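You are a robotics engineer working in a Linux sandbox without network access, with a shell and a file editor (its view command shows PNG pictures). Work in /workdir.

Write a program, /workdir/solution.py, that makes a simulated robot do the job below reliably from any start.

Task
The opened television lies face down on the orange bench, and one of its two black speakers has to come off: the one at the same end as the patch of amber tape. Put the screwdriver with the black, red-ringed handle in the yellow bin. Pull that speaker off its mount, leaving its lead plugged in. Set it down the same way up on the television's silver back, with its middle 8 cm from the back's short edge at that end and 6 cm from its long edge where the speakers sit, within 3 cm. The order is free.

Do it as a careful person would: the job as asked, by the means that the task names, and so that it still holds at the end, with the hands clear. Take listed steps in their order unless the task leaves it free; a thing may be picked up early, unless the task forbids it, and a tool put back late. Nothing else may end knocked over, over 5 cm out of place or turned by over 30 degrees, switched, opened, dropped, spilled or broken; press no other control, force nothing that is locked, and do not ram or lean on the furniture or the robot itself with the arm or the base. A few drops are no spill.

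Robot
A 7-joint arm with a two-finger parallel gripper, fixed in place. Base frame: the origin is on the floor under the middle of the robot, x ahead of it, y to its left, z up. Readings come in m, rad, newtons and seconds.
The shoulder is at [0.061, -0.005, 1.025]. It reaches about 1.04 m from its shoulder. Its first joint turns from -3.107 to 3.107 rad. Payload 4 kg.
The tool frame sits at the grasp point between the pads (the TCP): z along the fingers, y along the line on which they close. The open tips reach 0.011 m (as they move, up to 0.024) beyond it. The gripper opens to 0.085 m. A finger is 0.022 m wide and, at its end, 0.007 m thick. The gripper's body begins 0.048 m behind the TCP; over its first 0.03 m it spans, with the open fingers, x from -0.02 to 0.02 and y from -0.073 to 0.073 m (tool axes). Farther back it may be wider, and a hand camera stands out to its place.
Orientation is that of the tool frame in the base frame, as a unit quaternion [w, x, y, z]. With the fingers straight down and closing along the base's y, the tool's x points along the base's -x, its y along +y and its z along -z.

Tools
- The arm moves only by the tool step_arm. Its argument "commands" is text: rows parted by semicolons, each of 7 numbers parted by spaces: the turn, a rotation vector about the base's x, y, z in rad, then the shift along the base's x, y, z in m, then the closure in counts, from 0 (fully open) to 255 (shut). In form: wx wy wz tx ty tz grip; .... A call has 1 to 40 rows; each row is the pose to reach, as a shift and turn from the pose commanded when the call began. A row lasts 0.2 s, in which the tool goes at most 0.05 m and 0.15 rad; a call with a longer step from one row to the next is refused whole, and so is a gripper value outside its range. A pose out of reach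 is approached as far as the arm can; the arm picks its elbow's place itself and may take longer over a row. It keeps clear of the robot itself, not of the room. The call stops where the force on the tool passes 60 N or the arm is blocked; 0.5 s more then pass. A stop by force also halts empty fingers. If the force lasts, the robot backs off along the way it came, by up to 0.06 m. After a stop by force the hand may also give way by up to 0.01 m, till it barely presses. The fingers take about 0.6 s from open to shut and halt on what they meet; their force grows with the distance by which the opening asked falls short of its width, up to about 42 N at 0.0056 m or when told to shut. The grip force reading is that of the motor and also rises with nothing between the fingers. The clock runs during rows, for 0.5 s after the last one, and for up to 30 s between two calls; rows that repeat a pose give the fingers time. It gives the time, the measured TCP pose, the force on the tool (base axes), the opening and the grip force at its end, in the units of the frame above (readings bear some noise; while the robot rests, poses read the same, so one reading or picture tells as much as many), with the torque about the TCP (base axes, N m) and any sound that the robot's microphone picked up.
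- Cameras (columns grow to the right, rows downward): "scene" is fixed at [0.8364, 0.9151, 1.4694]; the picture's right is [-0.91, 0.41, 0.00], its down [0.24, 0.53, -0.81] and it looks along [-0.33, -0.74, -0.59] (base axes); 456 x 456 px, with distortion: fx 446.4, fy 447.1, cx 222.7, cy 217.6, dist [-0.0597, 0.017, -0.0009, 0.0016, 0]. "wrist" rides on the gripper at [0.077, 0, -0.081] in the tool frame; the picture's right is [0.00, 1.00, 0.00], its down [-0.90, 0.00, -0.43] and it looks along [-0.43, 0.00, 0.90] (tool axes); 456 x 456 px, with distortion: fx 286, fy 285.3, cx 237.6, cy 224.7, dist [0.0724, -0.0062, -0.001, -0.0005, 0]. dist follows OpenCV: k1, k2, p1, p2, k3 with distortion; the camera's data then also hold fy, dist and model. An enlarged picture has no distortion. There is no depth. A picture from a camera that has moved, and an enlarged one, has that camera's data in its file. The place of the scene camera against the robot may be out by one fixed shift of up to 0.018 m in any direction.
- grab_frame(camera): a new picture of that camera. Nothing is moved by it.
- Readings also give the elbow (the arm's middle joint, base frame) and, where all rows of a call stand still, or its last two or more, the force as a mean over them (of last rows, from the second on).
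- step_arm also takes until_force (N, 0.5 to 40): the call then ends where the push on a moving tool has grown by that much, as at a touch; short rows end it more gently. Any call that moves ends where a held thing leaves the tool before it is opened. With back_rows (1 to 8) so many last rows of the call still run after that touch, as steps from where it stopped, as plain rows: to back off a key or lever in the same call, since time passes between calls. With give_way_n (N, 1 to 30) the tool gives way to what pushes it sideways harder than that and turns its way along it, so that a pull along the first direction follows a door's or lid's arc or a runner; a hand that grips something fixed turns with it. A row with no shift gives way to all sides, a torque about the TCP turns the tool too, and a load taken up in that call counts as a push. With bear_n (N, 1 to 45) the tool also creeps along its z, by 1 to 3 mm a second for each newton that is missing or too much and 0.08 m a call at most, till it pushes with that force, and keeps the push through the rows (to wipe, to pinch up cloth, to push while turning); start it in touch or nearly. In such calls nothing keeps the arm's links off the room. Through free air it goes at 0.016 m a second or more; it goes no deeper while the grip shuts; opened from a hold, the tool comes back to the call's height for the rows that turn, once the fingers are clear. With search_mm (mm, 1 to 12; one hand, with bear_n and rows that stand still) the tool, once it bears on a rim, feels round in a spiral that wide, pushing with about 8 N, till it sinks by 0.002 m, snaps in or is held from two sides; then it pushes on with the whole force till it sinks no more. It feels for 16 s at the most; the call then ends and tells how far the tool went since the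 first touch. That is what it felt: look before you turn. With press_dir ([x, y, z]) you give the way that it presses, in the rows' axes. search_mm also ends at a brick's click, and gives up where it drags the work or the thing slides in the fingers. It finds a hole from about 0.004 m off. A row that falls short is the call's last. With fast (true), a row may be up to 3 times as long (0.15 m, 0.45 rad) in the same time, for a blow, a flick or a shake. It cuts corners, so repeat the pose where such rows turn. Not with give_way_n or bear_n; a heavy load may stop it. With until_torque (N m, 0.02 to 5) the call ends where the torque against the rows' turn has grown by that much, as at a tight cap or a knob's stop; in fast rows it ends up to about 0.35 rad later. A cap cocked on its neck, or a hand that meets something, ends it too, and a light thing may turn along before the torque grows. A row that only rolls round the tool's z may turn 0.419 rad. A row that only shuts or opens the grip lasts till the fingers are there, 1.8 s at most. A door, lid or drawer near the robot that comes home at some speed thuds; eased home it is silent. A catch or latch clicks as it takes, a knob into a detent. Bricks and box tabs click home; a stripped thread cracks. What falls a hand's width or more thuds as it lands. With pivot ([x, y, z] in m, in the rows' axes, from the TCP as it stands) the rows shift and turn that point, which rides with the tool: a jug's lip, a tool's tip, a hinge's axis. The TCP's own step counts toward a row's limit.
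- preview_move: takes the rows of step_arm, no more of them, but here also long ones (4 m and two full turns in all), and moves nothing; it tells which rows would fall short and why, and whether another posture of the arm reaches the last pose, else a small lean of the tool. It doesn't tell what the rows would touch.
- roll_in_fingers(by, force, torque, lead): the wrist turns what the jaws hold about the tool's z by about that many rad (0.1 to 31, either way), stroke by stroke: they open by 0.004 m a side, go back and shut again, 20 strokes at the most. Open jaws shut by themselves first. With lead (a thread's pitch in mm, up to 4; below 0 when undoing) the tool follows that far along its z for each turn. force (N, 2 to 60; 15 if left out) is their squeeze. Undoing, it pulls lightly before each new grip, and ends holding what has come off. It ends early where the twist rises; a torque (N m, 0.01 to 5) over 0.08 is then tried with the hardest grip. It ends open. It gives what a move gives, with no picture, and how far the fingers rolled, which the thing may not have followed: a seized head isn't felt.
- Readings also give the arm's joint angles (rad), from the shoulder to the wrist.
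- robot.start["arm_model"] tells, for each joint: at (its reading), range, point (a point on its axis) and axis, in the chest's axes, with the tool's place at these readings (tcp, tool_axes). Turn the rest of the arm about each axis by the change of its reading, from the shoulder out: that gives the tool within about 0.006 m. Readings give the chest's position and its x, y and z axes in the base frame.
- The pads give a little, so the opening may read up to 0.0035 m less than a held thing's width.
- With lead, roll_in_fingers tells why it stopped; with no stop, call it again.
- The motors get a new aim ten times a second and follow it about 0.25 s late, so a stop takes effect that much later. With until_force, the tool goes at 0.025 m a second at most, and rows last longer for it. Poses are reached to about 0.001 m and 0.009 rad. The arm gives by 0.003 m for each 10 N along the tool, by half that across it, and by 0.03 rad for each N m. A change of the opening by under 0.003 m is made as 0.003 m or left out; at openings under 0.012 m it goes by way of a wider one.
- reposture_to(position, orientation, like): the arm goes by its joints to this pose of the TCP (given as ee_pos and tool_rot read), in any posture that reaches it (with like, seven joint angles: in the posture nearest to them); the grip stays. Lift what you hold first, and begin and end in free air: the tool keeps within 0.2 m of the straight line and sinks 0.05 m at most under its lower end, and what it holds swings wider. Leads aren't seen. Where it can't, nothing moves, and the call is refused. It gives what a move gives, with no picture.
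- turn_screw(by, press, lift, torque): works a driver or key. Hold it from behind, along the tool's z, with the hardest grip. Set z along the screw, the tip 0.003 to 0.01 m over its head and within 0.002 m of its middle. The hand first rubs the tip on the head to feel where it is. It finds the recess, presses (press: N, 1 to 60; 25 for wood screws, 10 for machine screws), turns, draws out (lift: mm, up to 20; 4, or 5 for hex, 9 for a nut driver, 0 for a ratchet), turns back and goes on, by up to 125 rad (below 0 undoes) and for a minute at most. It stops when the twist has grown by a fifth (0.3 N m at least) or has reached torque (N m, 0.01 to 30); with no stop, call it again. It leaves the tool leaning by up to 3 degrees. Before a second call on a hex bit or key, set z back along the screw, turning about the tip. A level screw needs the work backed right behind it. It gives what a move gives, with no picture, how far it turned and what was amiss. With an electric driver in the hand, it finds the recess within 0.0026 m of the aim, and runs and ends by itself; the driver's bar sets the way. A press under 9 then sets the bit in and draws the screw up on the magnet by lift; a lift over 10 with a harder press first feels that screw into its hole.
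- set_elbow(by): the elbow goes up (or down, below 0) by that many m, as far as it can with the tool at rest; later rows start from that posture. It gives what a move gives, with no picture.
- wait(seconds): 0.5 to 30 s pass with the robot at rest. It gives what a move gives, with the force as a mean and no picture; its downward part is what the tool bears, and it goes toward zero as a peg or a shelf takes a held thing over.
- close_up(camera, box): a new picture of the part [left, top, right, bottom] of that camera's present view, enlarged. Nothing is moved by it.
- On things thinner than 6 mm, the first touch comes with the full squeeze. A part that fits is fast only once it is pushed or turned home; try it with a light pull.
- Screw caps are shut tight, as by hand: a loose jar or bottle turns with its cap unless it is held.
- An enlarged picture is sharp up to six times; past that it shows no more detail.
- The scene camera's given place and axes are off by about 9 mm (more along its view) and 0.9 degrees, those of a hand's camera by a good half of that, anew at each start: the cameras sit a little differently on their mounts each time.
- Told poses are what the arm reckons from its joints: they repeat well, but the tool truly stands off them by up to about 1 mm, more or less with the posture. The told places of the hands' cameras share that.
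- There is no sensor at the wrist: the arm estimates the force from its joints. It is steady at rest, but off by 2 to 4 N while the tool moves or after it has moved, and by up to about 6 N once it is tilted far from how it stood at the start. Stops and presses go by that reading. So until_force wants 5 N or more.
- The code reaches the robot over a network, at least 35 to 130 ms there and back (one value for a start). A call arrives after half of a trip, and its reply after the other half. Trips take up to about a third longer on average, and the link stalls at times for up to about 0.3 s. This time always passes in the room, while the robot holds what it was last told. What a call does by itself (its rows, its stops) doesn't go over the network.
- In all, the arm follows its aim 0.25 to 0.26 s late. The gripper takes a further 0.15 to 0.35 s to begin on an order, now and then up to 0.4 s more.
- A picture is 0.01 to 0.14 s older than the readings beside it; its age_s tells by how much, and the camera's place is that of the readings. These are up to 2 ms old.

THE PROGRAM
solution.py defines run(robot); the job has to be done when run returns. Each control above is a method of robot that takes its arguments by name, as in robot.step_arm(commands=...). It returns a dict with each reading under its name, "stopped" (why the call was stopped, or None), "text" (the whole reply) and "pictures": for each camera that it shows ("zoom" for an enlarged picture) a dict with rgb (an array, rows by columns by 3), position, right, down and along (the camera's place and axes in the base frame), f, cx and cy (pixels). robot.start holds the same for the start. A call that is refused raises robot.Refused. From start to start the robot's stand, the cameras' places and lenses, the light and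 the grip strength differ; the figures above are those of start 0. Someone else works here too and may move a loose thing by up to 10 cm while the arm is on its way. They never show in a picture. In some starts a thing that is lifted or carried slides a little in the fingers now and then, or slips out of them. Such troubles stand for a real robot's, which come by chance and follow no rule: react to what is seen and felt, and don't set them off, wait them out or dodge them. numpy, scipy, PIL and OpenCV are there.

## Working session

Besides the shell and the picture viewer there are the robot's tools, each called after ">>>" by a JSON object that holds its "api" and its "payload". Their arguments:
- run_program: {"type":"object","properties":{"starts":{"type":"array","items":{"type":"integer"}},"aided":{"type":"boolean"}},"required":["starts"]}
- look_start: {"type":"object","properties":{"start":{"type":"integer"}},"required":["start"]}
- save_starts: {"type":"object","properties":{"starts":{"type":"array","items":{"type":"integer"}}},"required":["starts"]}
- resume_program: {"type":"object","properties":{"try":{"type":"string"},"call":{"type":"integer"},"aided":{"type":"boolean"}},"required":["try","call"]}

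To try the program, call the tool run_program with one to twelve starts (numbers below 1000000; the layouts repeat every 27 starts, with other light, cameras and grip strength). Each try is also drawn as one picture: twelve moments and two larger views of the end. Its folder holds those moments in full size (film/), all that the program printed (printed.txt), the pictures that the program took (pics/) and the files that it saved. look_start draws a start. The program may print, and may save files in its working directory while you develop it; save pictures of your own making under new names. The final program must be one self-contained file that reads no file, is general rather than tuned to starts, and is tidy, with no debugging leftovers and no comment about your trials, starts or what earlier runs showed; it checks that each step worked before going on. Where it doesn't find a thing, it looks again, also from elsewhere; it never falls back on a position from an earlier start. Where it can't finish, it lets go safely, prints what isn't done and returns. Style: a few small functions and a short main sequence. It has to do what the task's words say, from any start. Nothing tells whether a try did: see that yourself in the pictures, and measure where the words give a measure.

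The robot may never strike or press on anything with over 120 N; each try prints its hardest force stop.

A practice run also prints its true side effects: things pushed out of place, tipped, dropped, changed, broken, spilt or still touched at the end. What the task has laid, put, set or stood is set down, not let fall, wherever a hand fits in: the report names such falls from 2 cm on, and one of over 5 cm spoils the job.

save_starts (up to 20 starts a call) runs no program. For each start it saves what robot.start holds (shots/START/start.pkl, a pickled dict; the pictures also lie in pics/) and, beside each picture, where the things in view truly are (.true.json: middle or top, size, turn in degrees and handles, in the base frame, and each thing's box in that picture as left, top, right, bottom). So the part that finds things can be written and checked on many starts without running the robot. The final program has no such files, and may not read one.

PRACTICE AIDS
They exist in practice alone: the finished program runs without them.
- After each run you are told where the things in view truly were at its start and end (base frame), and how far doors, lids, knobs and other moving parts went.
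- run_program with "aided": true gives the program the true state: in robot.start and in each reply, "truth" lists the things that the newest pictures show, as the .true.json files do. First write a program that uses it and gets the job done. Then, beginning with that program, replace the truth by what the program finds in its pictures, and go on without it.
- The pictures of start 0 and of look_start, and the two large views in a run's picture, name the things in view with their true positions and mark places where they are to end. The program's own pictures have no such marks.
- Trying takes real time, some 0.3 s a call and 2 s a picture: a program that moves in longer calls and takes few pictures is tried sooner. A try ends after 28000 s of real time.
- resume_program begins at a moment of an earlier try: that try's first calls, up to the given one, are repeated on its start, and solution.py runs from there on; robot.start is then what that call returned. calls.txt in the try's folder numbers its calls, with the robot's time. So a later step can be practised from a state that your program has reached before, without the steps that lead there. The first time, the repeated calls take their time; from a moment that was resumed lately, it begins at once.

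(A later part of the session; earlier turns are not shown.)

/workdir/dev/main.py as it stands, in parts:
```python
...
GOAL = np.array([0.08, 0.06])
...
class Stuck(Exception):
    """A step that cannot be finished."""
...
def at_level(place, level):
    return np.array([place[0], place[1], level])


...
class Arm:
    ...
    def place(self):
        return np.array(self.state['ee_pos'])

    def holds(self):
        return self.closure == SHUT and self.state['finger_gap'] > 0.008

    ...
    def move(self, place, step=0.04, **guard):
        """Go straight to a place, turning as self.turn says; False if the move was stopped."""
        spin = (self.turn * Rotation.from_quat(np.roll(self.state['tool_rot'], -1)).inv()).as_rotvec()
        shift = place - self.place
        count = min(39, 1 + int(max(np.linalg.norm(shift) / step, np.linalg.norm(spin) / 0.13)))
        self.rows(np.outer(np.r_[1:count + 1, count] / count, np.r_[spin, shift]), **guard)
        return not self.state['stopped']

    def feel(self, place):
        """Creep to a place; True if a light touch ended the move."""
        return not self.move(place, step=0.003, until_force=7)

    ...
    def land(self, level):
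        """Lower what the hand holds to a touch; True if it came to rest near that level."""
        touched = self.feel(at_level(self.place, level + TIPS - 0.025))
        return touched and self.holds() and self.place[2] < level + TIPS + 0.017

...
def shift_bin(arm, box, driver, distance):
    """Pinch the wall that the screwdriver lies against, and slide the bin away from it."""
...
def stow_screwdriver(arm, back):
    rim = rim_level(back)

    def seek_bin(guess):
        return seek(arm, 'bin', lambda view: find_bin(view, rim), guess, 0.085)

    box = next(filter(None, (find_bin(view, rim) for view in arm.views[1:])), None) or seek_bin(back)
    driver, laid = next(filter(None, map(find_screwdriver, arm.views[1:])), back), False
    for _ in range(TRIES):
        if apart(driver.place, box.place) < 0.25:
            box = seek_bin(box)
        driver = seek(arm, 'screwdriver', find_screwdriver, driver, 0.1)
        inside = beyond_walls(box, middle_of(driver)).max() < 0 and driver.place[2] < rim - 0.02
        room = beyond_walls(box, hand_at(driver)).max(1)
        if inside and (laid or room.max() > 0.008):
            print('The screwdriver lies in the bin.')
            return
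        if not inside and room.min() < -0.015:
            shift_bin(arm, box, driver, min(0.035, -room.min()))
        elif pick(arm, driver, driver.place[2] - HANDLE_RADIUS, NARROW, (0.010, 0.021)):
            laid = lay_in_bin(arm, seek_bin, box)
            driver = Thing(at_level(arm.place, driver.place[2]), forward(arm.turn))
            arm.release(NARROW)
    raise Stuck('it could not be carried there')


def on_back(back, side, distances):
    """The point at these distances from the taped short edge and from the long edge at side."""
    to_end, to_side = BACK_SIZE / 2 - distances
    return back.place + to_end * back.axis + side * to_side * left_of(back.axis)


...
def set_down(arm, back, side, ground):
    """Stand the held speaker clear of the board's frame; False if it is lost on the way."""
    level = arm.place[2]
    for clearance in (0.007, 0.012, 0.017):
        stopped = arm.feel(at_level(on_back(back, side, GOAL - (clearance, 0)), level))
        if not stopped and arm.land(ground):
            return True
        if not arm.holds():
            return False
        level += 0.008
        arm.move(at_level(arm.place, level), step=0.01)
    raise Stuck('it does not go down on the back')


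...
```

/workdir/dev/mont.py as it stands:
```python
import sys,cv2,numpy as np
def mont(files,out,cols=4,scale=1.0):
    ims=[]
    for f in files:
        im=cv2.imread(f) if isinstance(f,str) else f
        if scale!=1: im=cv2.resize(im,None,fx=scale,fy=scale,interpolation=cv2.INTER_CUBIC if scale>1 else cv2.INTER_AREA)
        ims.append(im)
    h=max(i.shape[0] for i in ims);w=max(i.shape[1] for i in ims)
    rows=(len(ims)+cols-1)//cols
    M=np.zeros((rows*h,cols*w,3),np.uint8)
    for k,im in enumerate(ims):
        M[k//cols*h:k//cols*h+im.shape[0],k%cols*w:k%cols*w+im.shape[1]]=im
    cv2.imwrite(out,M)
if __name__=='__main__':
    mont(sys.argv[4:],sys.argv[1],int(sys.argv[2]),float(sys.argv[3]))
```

View /tmp/m.png

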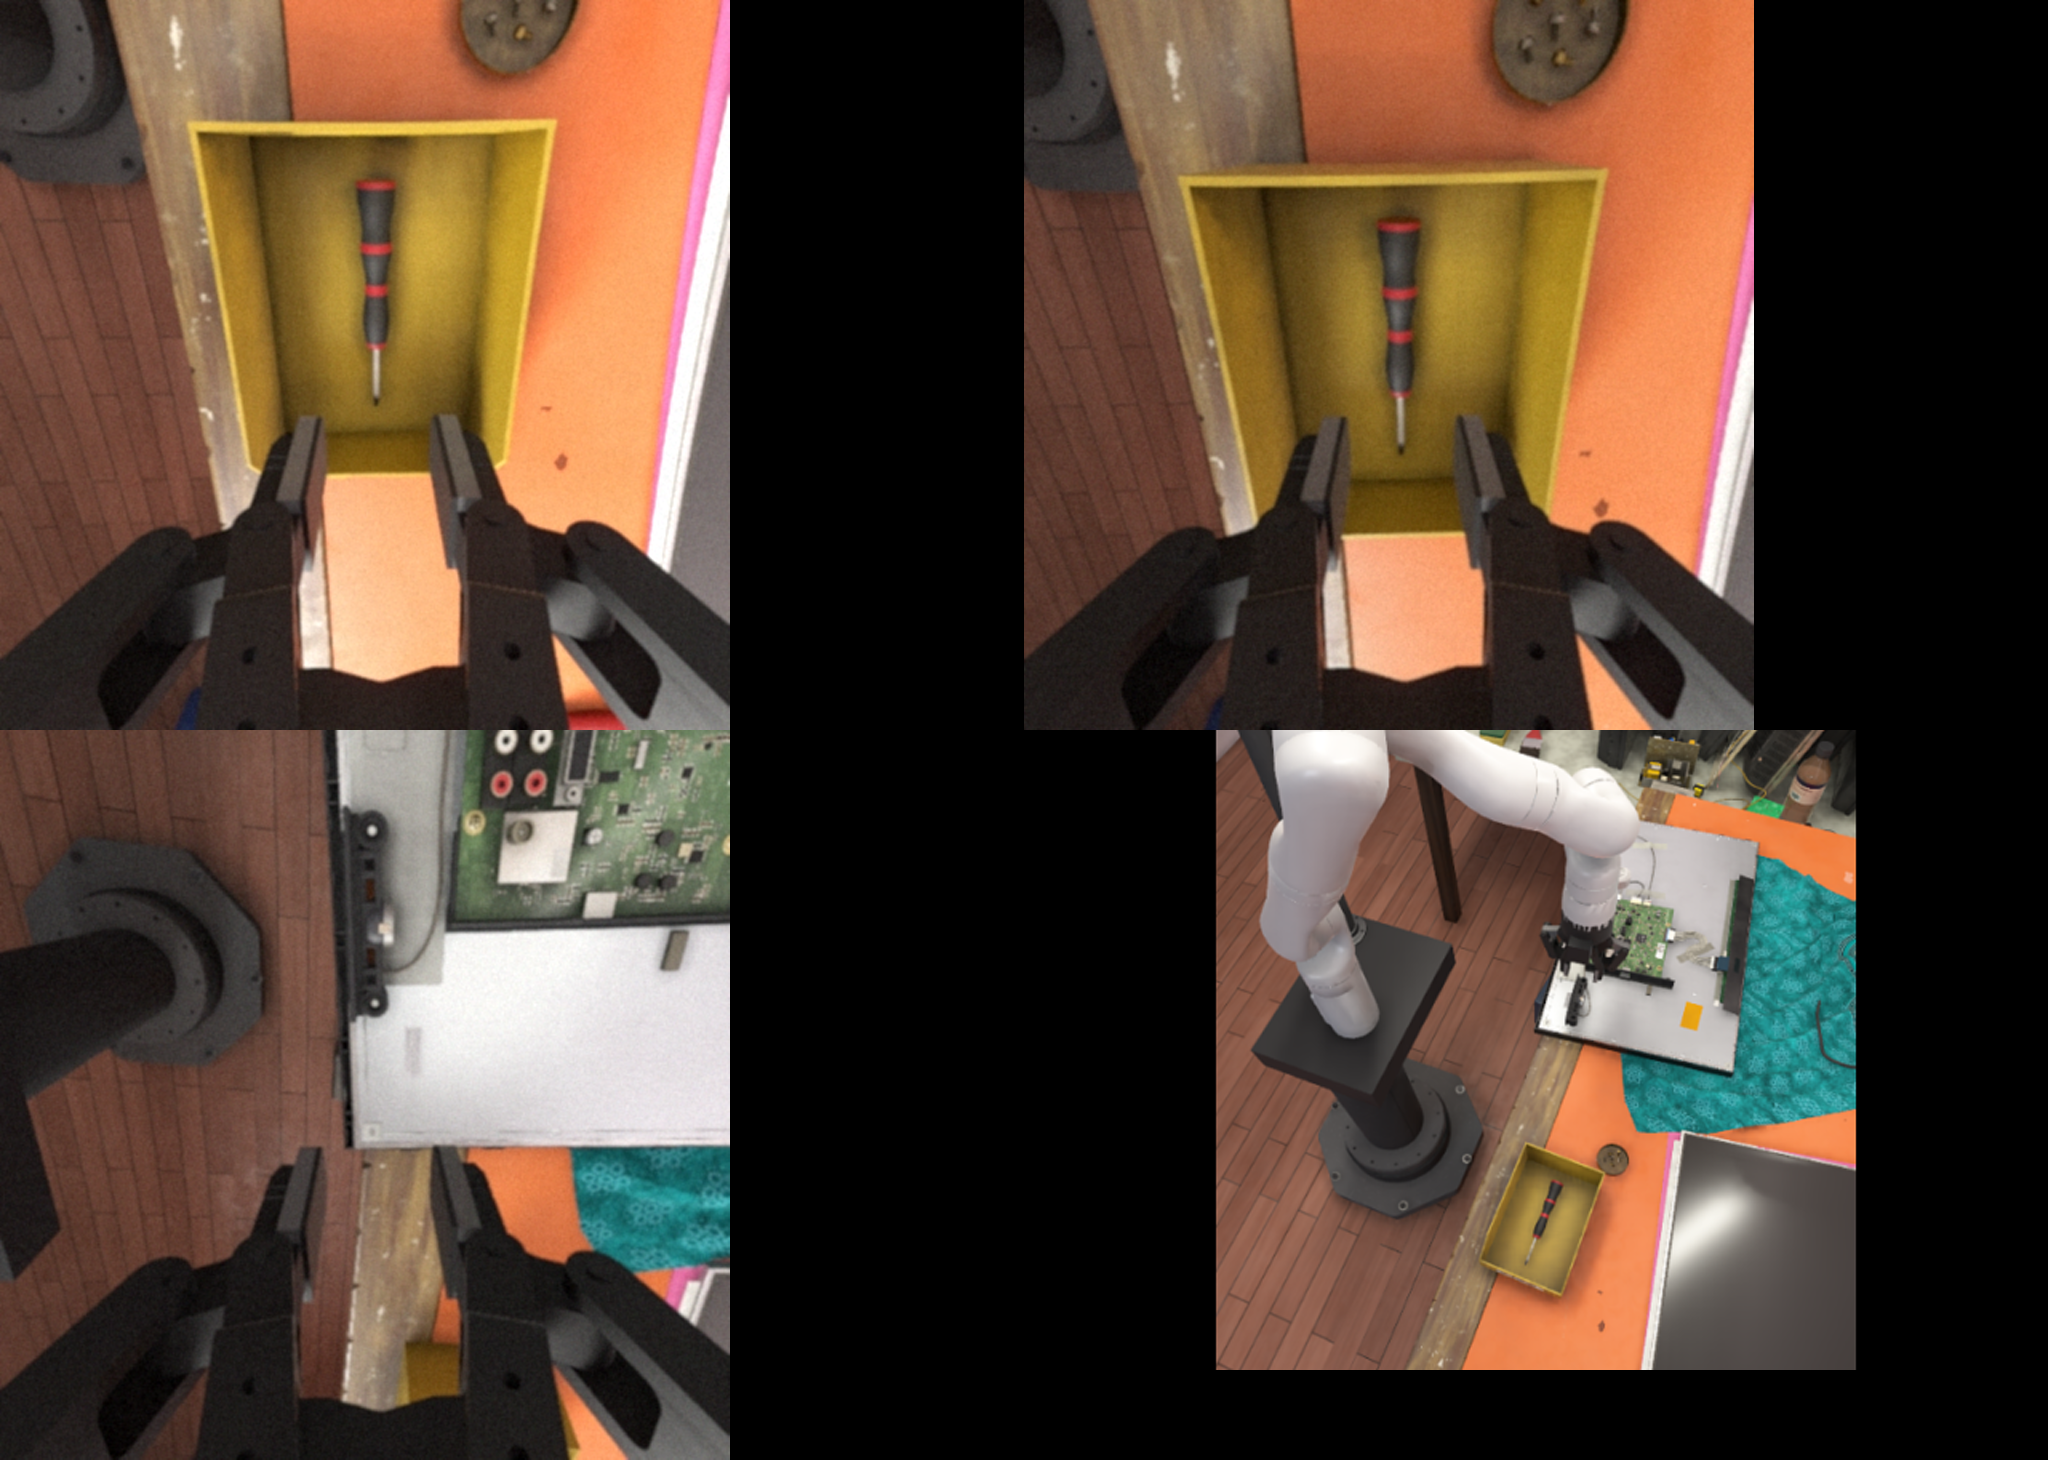

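```bash
cd /workdir; python3 - <<'E'
import cv2,sys
sys.path.insert(0,'dev')
from mont import mont
fs=['runs/014_start41/pics/076_wrist.png','runs/014_start41/pics/078_wrist.png','runs/014_start43/pics/054_wrist.png','runs/014_start43/pics/057_wrist.png','runs/014_start46/pics/074_wrist.png','runs/014_start46/pics/077_wrist.png']
mont([cv2.imread(f)[0:280,130:350] for f in fs],'/tmp/m.png',6,1.5)
E
```

```text
(no output)
```

View /tmp/m.png

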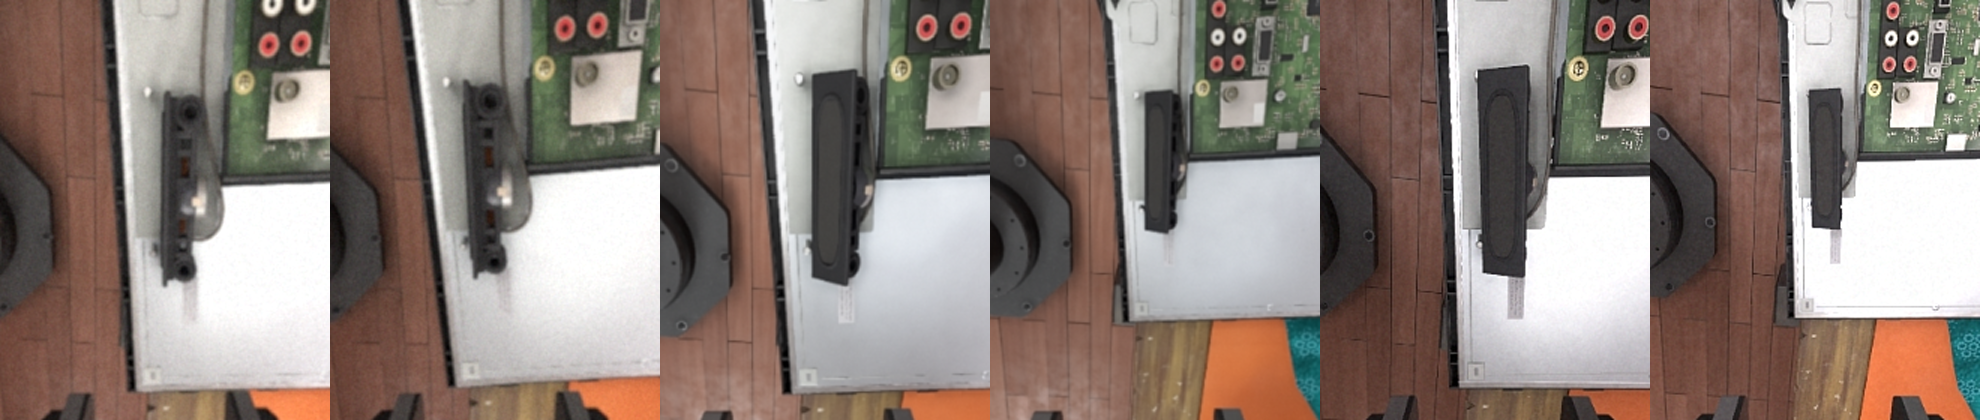

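```bash
cd /workdir; sed -n 28,100p runs/014_start45/log.txt | cut -c1-150; cat dev/pic.py; cat dev/t2.py | head -60
```

```text
21 t=40.8 p=[0.5143, -0.1569, 0.9398] F=[-0.4, -0.6, 0.8] gap=0.032 q7=1.311  ['mean force: [-0.34, -0.59, 0.77]']
22 t=41.9 p=[0.5174, -0.232, 0.9454] F=[-0.1, 2.0, -0.9] gap=0.032 q7=1.618  
23 look
   find_bin (array([ 0.5192, -0.2323,  0.861 ]), 90.1)
24 t=43.3 p=[0.5141, -0.1562, 0.9155] F=[0.8, -1.5, -0.7] gap=0.032 q7=1.459  
25 look
   find_screwdriver (array([ 0.5407, -0.0965,  0.7935]), -148.0)
26 t=45.8 p=[0.5415, -0.0961, 0.9152] F=[-0.5, -1.7, 1.6] gap=0.032 q7=0.473  
27 look
   find_screwdriver (array([ 0.5385, -0.0982,  0.7877]), -147.3)
28 t=46.8 p=[0.5414, -0.0963, 0.9152] F=[-0.6, -1.7, 1.6] gap=0.032 q7=0.473  ['mean force: [-0.57, -1.68, 1.59]']
29 t=47.7 p=[0.5384, -0.0986, 0.9151] F=[0.2, -0.9, 0.8] gap=0.032 q7=0.48  
30 t=49.3 p=[0.5384, -0.0985, 0.8425] F=[1.1, -0.3, 2.0] gap=0.032 q7=0.438  
31 t=51.0 p=[0.5388, -0.0981, 0.8324] F=[0.6, -0.5, 2.4] gap=0.032 q7=0.429 UF ["stopped in row 6: the force on the tool changed by as much as was ask
32 t=52.0 p=[0.5385, -0.0982, 0.8348] F=[0.5, -0.7, 1.6] gap=0.032 q7=0.435  
33 t=53.3 p=[0.5386, -0.0985, 0.834] F=[0.8, -0.8, 2.8] gap=0.0 q7=0.426  ['mean force: [0.75, -0.78, 2.55]']
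34 t=54.6 p=[0.5386, -0.0985, 0.834] F=[0.7, -0.8, 2.8] gap=0.032 q7=0.426  ['mean force: [0.79, -0.79, 2.79]']
35 t=56.4 p=[0.538, -0.098, 0.9161] F=[0.0, -0.5, 1.4] gap=0.032 q7=0.497  
   pick False
36 t=58.7 p=[0.5191, -0.2323, 0.9451] F=[0.6, 0.8, -0.6] gap=0.032 q7=1.644  
37 look
   find_bin (array([ 0.5191, -0.2322,  0.861 ]), 90.1)
38 t=61.1 p=[0.5384, -0.098, 0.9159] F=[-0.3, -1.2, 0.5] gap=0.032 q7=0.504  
39 look
   find_screwdriver (array([ 0.5383, -0.0982,  0.7871]), -147.3)
40 t=62.1 p=[0.5384, -0.0983, 0.9158] F=[-0.3, -1.2, 0.5] gap=0.032 q7=0.506  ['mean force: [-0.32, -1.18, 0.52]']
41 t=63.1 p=[0.5386, -0.0981, 0.9143] F=[-0.1, -0.3, -0.1] gap=0.032 q7=0.49  
42 t=64.6 p=[0.5387, -0.0982, 0.8417] F=[-1.3, 0.7, 1.3] gap=0.032 q7=0.435  
43 t=66.4 p=[0.539, -0.0984, 0.8327] F=[-1.5, 0.3, 2.4] gap=0.032 q7=0.428 UF ["stopped in row 6: the force on the tool changed by as much as was aske
44 t=67.3 p=[0.5387, -0.0985, 0.8342] F=[-0.5, -0.2, 0.8] gap=0.032 q7=0.436  
45 t=68.7 p=[0.5387, -0.0985, 0.8342] F=[-0.5, -0.2, 0.7] gap=0.0 q7=0.436  ['mean force: [-0.5, -0.18, 0.75]']
46 t=70.0 p=[0.5387, -0.0985, 0.8342] F=[-0.5, -0.1, 0.8] gap=0.032 q7=0.436  ['mean force: [-0.5, -0.16, 0.78]']
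47 t=71.7 p=[0.5383, -0.0985, 0.9154] F=[1.0, -0.5, 0.2] gap=0.032 q7=0.492  
   pick False
48 t=74.1 p=[0.5193, -0.2318, 0.9457] F=[-0.5, -0.9, 0.5] gap=0.032 q7=1.649  
49 look
   find_bin (array([ 0.5191, -0.2328,  0.861 ]), 90.1)
50 t=76.5 p=[0.5386, -0.0986, 0.9156] F=[-0.8, -0.2, 0.3] gap=0.032 q7=0.497  
51 look
   find_screwdriver (array([ 0.5385, -0.0983,  0.7873]), -147.1)
52 t=77.5 p=[0.5385, -0.0988, 0.9155] F=[-0.8, -0.2, 0.3] gap=0.032 q7=0.499  ['mean force: [-0.78, -0.14, 0.31]']
53 t=78.5 p=[0.5381, -0.0981, 0.9146] F=[-0.5, -0.3, 0.3] gap=0.032 q7=0.501  
54 t=80.0 p=[0.5382, -0.098, 0.8422] F=[0.5, -0.5, 2.1] gap=0.032 q7=0.429  
55 t=81.8 p=[0.5384, -0.0983, 0.8318] F=[-0.4, 0.6, 1.8] gap=0.032 q7=0.417 UF ["stopped in row 6: the force on the tool changed by as much as was ask
56 t=82.7 p=[0.5386, -0.0979, 0.8338] F=[0.0, 1.3, -0.3] gap=0.032 q7=0.447  
57 t=84.0 p=[0.5386, -0.0979, 0.8339] F=[0.0, 1.3, -0.3] gap=0.0 q7=0.447  ['mean force: [0.09, 1.3, -0.24]']
58 t=85.4 p=[0.5386, -0.0979, 0.8339] F=[0.1, 1.2, -0.3] gap=0.032 q7=0.447  ['mean force: [0.1, 1.29, -0.24]']
59 t=87.1 p=[0.5383, -0.0983, 0.9153] F=[0.3, -0.2, -0.2] gap=0.032 q7=0.499  
   pick False
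60 t=89.5 p=[0.5194, -0.2329, 0.9453] F=[-0.1, 0.1, 0.9] gap=0.032 q7=1.639  
61 look
   find_bin (array([ 0.5194, -0.2327,  0.861 ]), 90.0)
62 t=91.9 p=[0.5385, -0.098, 0.915] F=[1.8, -0.4, -0.6] gap=0.032 q7=0.501  
63 look
   find_screwdriver (array([ 0.5384, -0.098 ,  0.7879]), -147.3)
64 t=92.9 p=[0.5385, -0.0982, 0.915] F=[1.8, -0.4, -0.6] gap=0.032 q7=0.503  ['mean force: [1.85, -0.47, -0.59]']
65 t=93.9 p=[0.5384, -0.0983, 0.9149] F=[1.7, -0.1, -0.8] gap=0.032 q7=0.497  
66 t=95.4 p=[0.5378, -0.0976, 0.8427] F=[1.4, -0.8, 1.2] gap=0.032 q7=0.428  
67 t=99.2 p=[0.5392, -0.0981, 0.8032] F=[-0.6, 0.4, 1.6] gap=0.032 q7=0.41 UF ["stopped in row 16: the force on the tool changed by as much as was ask
68 t=100.1 p=[0.5385, -0.0986, 0.8054] F=[0.1, 0.6, -0.9] gap=0.032 q7=0.414  
69 t=101.5 p=[0.5385, -0.0986, 0.8053] F=[0.1, 0.5, -0.9] gap=0.0133 q7=0.414  ['mean force: [0.1, 0.57, -0.82]']
   pick True
70 t=103.4 p=[0.5382, -0.0977, 0.915] F=[1.7, -0.9, -0.9] gap=0.0133 q7=0.489  
71 t=105.7 p=[0.5196, -0.2334, 0.9463] F=[0.6, 0.9, -0.6] gap=0.0133 q7=1.651  
72 look
   find_bin (array([ 0.5178, -0.2422,  0.861 ]), 88.4)
   find_screwdriver (array([ 0.5206, -0.2324,  0.932 ]), -88.8)
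73 t=106.8 p=[0.5181, -0.228, 0.9142] F=[-0.2, -0.3, 1.4] gap=0.0133 q7=1.592  
74 t=114.3 p=[0.5191, -0.228, 0.8078] F=[1.1, 0.6, 2.3] gap=0.0133 q7=1.51 UF ["stopped in row 35: the force on the tool changed by as much as was ask
   lay_in_bin True
75 t=115.6 p=[0.5182, -0.2281, 0.8077] F=[1.5, 1.5, 2.3] gap=0.032 q7=1.513  ['mean force: [1.43, 1.37, 2.32]']
76 t=117.6 p=[0.5184, -0.2276, 0.9152] F=[0.6, 0.8, -1.7] gap=0.032 q7=1.606  
77 t=118.5 p=[0.5195, -0.2333, 0.9459] F=[0.1, 2.0, 0.6] gap=0.032 q7=1.663  
import json,glob,numpy as np
from PIL import Image
def pics(run):
    return sorted(glob.glob(f'/workdir/runs/{run}/pics/*wrist.png'))
def load(f):
    j=json.load(open(f[:-4]+'.json')); j=dict(j); j['rgb']=np.array(Image.open(f).convert('RGB'))
    for k in ('position','right','down','along'): j[k]=np.array(j[k])
    return j
import sys,time,io,contextlib; sys.path.insert(0,'/workdir/dev')
from cal import load,NS,pickle
from main import *
FIX=pickle.load(open('dev/fix.pkl','rb'))
for n in NS:
    D=load(n); o=[]
    for k in ('s1','s2','s3','s4','sd0','sd1','sdheld','bin','inbin'):
        s=find_screwdriver(View(D[k][1],FIX[n])); t=D[k][4]['black cross-head screwdriver']
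        o.append('None' if s is None else '%s %.0f'%(np.round((s.place+0.015*s.axis-t['centre'])*1e3).astype(int),np.degrees(np.arctan2(s.axis[1],s.axis[0]))-t['yaw']))
    print(n,*o,sep='|')
for n in NS:
    D=load(n); print(n,end=' ')
    for k in ('start','s1','s2','s3','s4','bin','inbin'):
        s=find_bin(View(D[k][1],FIX[n]),0.857); t=D['s1'][4]['salvage bin']
        print('None' if s is None else '%s %.0f'%(np.round((s.place-t['centre'])[:2]*1e3).astype(int),np.degrees(np.arctan2(s.axis[1],s.axis[0]))),end=' | ')
    print()
print(facing(180,20).as_matrix().round(2), forward(facing(270)), facing(0).as_quat())
```

```bash
cd /workdir; ls -d runs/*_start11 runs/*_start13; for d in runs/*_start11; do echo $d; grep -n -B6 -A3 'left the tool' $d/log.txt | cut -c1-260; done
```

```text
runs/009_start11
runs/009_start13
runs/011_start11
runs/011_start13
runs/009_start11
43-    black cross-head screwdriver [0.487, 0.186, 0.807] -150.0 2 [0.795, 0.818]
44-    right speaker [0.401, 0.257, 0.813] -85.0 0 [0.801, 0.826]
45-    opened television [0.54, 0.403, 0.801] -85.0 0 [0.783, 0.819]
46-    salvage bin [0.52, -0.18, 0.817] 0.0 0 [0.78, 0.855]
47-go [0.5043 0.196  0.824 ] t=22.8 p=[0.5049, 0.1956, 0.8236] F=[-1.3, -0.7, -0.5] T=[0.03, -0.3, 0.05] gap=0.0432 ff=0.0 q=[0.08, 0.75, -0.55, 1.66, 0.48, 0.87, -0.3] stop=None []
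48-go [0.5043 0.196  0.824 ] t=24.3 p=[0.5046, 0.1957, 0.8241] F=[-0.7, -1.7, -0.9] T=[0.21, -0.3, 0.01] gap=0.0152 ff=39.7 q=[0.08, 0.75, -0.55, 1.66, 0.48, 0.87, -0.3] stop=None ['mean force: [-0.85, -1.49, -0.58]']
49:go [0.5043 0.196  0.92  ] t=25.7 p=[0.5045, 0.1956, 0.9207] F=[-1.1, -0.9, -1.2] T=[0.14, -0.33, 0.09] gap=0.0 ff=32.5 q=[0.04, 0.62, -0.61, 1.54, 0.38, 1.11, -0.21] stop=stopped in row 4: the held thing left the tool; the commanded pose is now the measured
50-    black cross-head screwdriver [0.492, 0.198, 0.807] -150.0 46 [0.791, 0.822]
51-    right speaker [0.401, 0.257, 0.813] -85.0 0 [0.801, 0.826]
52-    opened television [0.54, 0.403, 0.801] -85.0 0 [0.783, 0.819]
--
73-    salvage bin [0.522, -0.18, 0.817] 0.0 0 [0.78, 0.855]
74-go [0.401 0.257 0.89 ] t=40.1 p=[0.4009, 0.2571, 0.89] F=[-0.4, -0.2, -0.2] T=[0.08, -0.42, 0.15] gap=0.04 ff=0.0 q=[0.08, 0.62, -0.86, 1.79, 0.56, 0.99, 0.5] stop=None []
75-go [0.401 0.257 0.835] t=41.5 p=[0.4011, 0.2573, 0.835] F=[0.2, -1.0, 0.2] T=[0.14, -0.44, 0.04] gap=0.04 ff=0.0 q=[0.13, 0.7, -0.78, 1.86, 0.64, 0.85, 0.43] stop=None []
76-go [0.401 0.257 0.82 ] t=43.2 p=[0.402, 0.2568, 0.8235] F=[-0.5, 0.5, 0.9] T=[-0.07, -0.19, 0.13] gap=0.04 ff=0.1 q=[0.14, 0.72, -0.76, 1.87, 0.66, 0.82, 0.41] stop=stopped in row 5: the force on the tool changed by as much as was asked; the commanded pose 
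77-go [0.402  0.2568 0.8265] t=44.1 p=[0.4022, 0.2566, 0.8256] F=[-0.9, 0.1, -1.3] T=[-0.09, -0.3, 0.04] gap=0.04 ff=0.0 q=[0.14, 0.72, -0.76, 1.86, 0.66, 0.83, 0.42] stop=None []
78-go [0.402  0.2568 0.8265] t=45.7 p=[0.4013, 0.2567, 0.8269] F=[-3.3, -1.4, -1.5] T=[0.12, -0.18, 0.15] gap=0.0224 ff=40.0 q=[0.14, 0.72, -0.76, 1.86, 0.66, 0.83, 0.42] stop=None ['mean force: [-2.24, -0.56, -1.49]']
79:go [0.401 0.257 0.855] t=49.3 p=[0.4014, 0.2572, 0.8552] F=[-1.0, 0.2, 0.0] T=[0.02, -0.41, -0.06] gap=0.0 ff=32.6 q=[0.11, 0.67, -0.8, 1.83, 0.61, 0.9, 0.46] stop=stopped in row 16: the held thing left the tool; the commanded pose is now the measured one [
80-    black cross-head screwdriver [0.493, 0.198, 0.807] -150.0 45 [0.791, 0.822]
81-    right speaker [0.401, 0.257, 0.815] -85.0 0 [0.802, 0.827]
82-    opened television [0.54, 0.403, 0.801] -84.0 0 [0.783, 0.819]
runs/011_start11
18-13 t=26.1 p=[0.5019, 0.1931, 0.9139] F=[-0.1, -0.2, -0.9] gap=0.0316 q7=-0.185  
19-14 t=27.5 p=[0.5012, 0.1947, 0.8615] F=[-1.2, 0.8, -0.7] gap=0.0316 q7=-0.22  
20-15 t=31.2 p=[0.5024, 0.1946, 0.8232] F=[-0.3, -0.6, 0.2] gap=0.0316 q7=-0.253 UF ["stopped in row 16: the force on the tool changed by as much as was asked; the commanded pose now lies on the row's line, as far along as the tool got"]
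21-16 t=32.1 p=[0.5017, 0.1942, 0.8256] F=[-0.5, -1.1, -0.3] gap=0.0316 q7=-0.25  
22-17 t=33.5 p=[0.5017, 0.1942, 0.8255] F=[-0.5, -1.2, -0.3] gap=0.014 q7=-0.25  ['mean force: [-0.53, -1.13, -0.23]']
23-   pick True
24:18 t=35.1 p=[0.5018, 0.1939, 0.9136] F=[0.1, -0.5, -0.4] gap=0.0 q7=-0.164  ['stopped in row 6: the held thing left the tool; the commanded pose is now the measured one']
25-19 t=36.7 p=[0.5019, 0.194, 0.9135] F=[0.1, -0.4, -0.4] gap=0.032 q7=-0.164  ['mean force: [0.04, -0.45, -0.42]']
26-20 t=37.6 p=[0.5022, 0.1939, 0.9132] F=[-2.1, -0.7, -0.4] gap=0.032 q7=-0.173  
27-21 look
```

```bash
cd /workdir; python3 - <<'E'
import re
s=open('dev/main.py').read()
s=s.replace("""        if not inside and room.min() < -0.015:
            shift_bin(arm, box, driver, min(0.035, -room.min()))""","""        if not inside and room.min() < 0.008:
            shift_bin(arm, box, driver, min(0.035, 0.02 - room.min()))""")
s=s.replace("""    level = arm.place[2]
    for clearance in (0.007, 0.012, 0.017):
        stopped = arm.feel(at_level(on_back(back, side, GOAL - (clearance, 0)), level))
        if not stopped and arm.land(ground):
            return True
        if not arm.holds():
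            return False
        level += 0.008
        arm.move(at_level(arm.place, level), step=0.01)
    raise Stuck('it does not go down on the back')
""","""    level = arm.place[2]
    for clearance in (0.007, 0.012, 0.017):
        stopped = arm.feel(at_level(on_back(back, side, GOAL - (clearance, 0)), level))
        if not stopped and arm.land(ground):
            return True
        if not arm.holds():
            return False
        level += 0.008
        arm.move(at_level(arm.place, level), step=0.01)
    return arm.feel(at_level(arm.place, ground)) and arm.holds()    # it hangs low in the fingers
""")
open('dev/main.py','w').write(s)
E
cat dev/main.py dev/tail.py > solution.py
```

```text
(no output)
```

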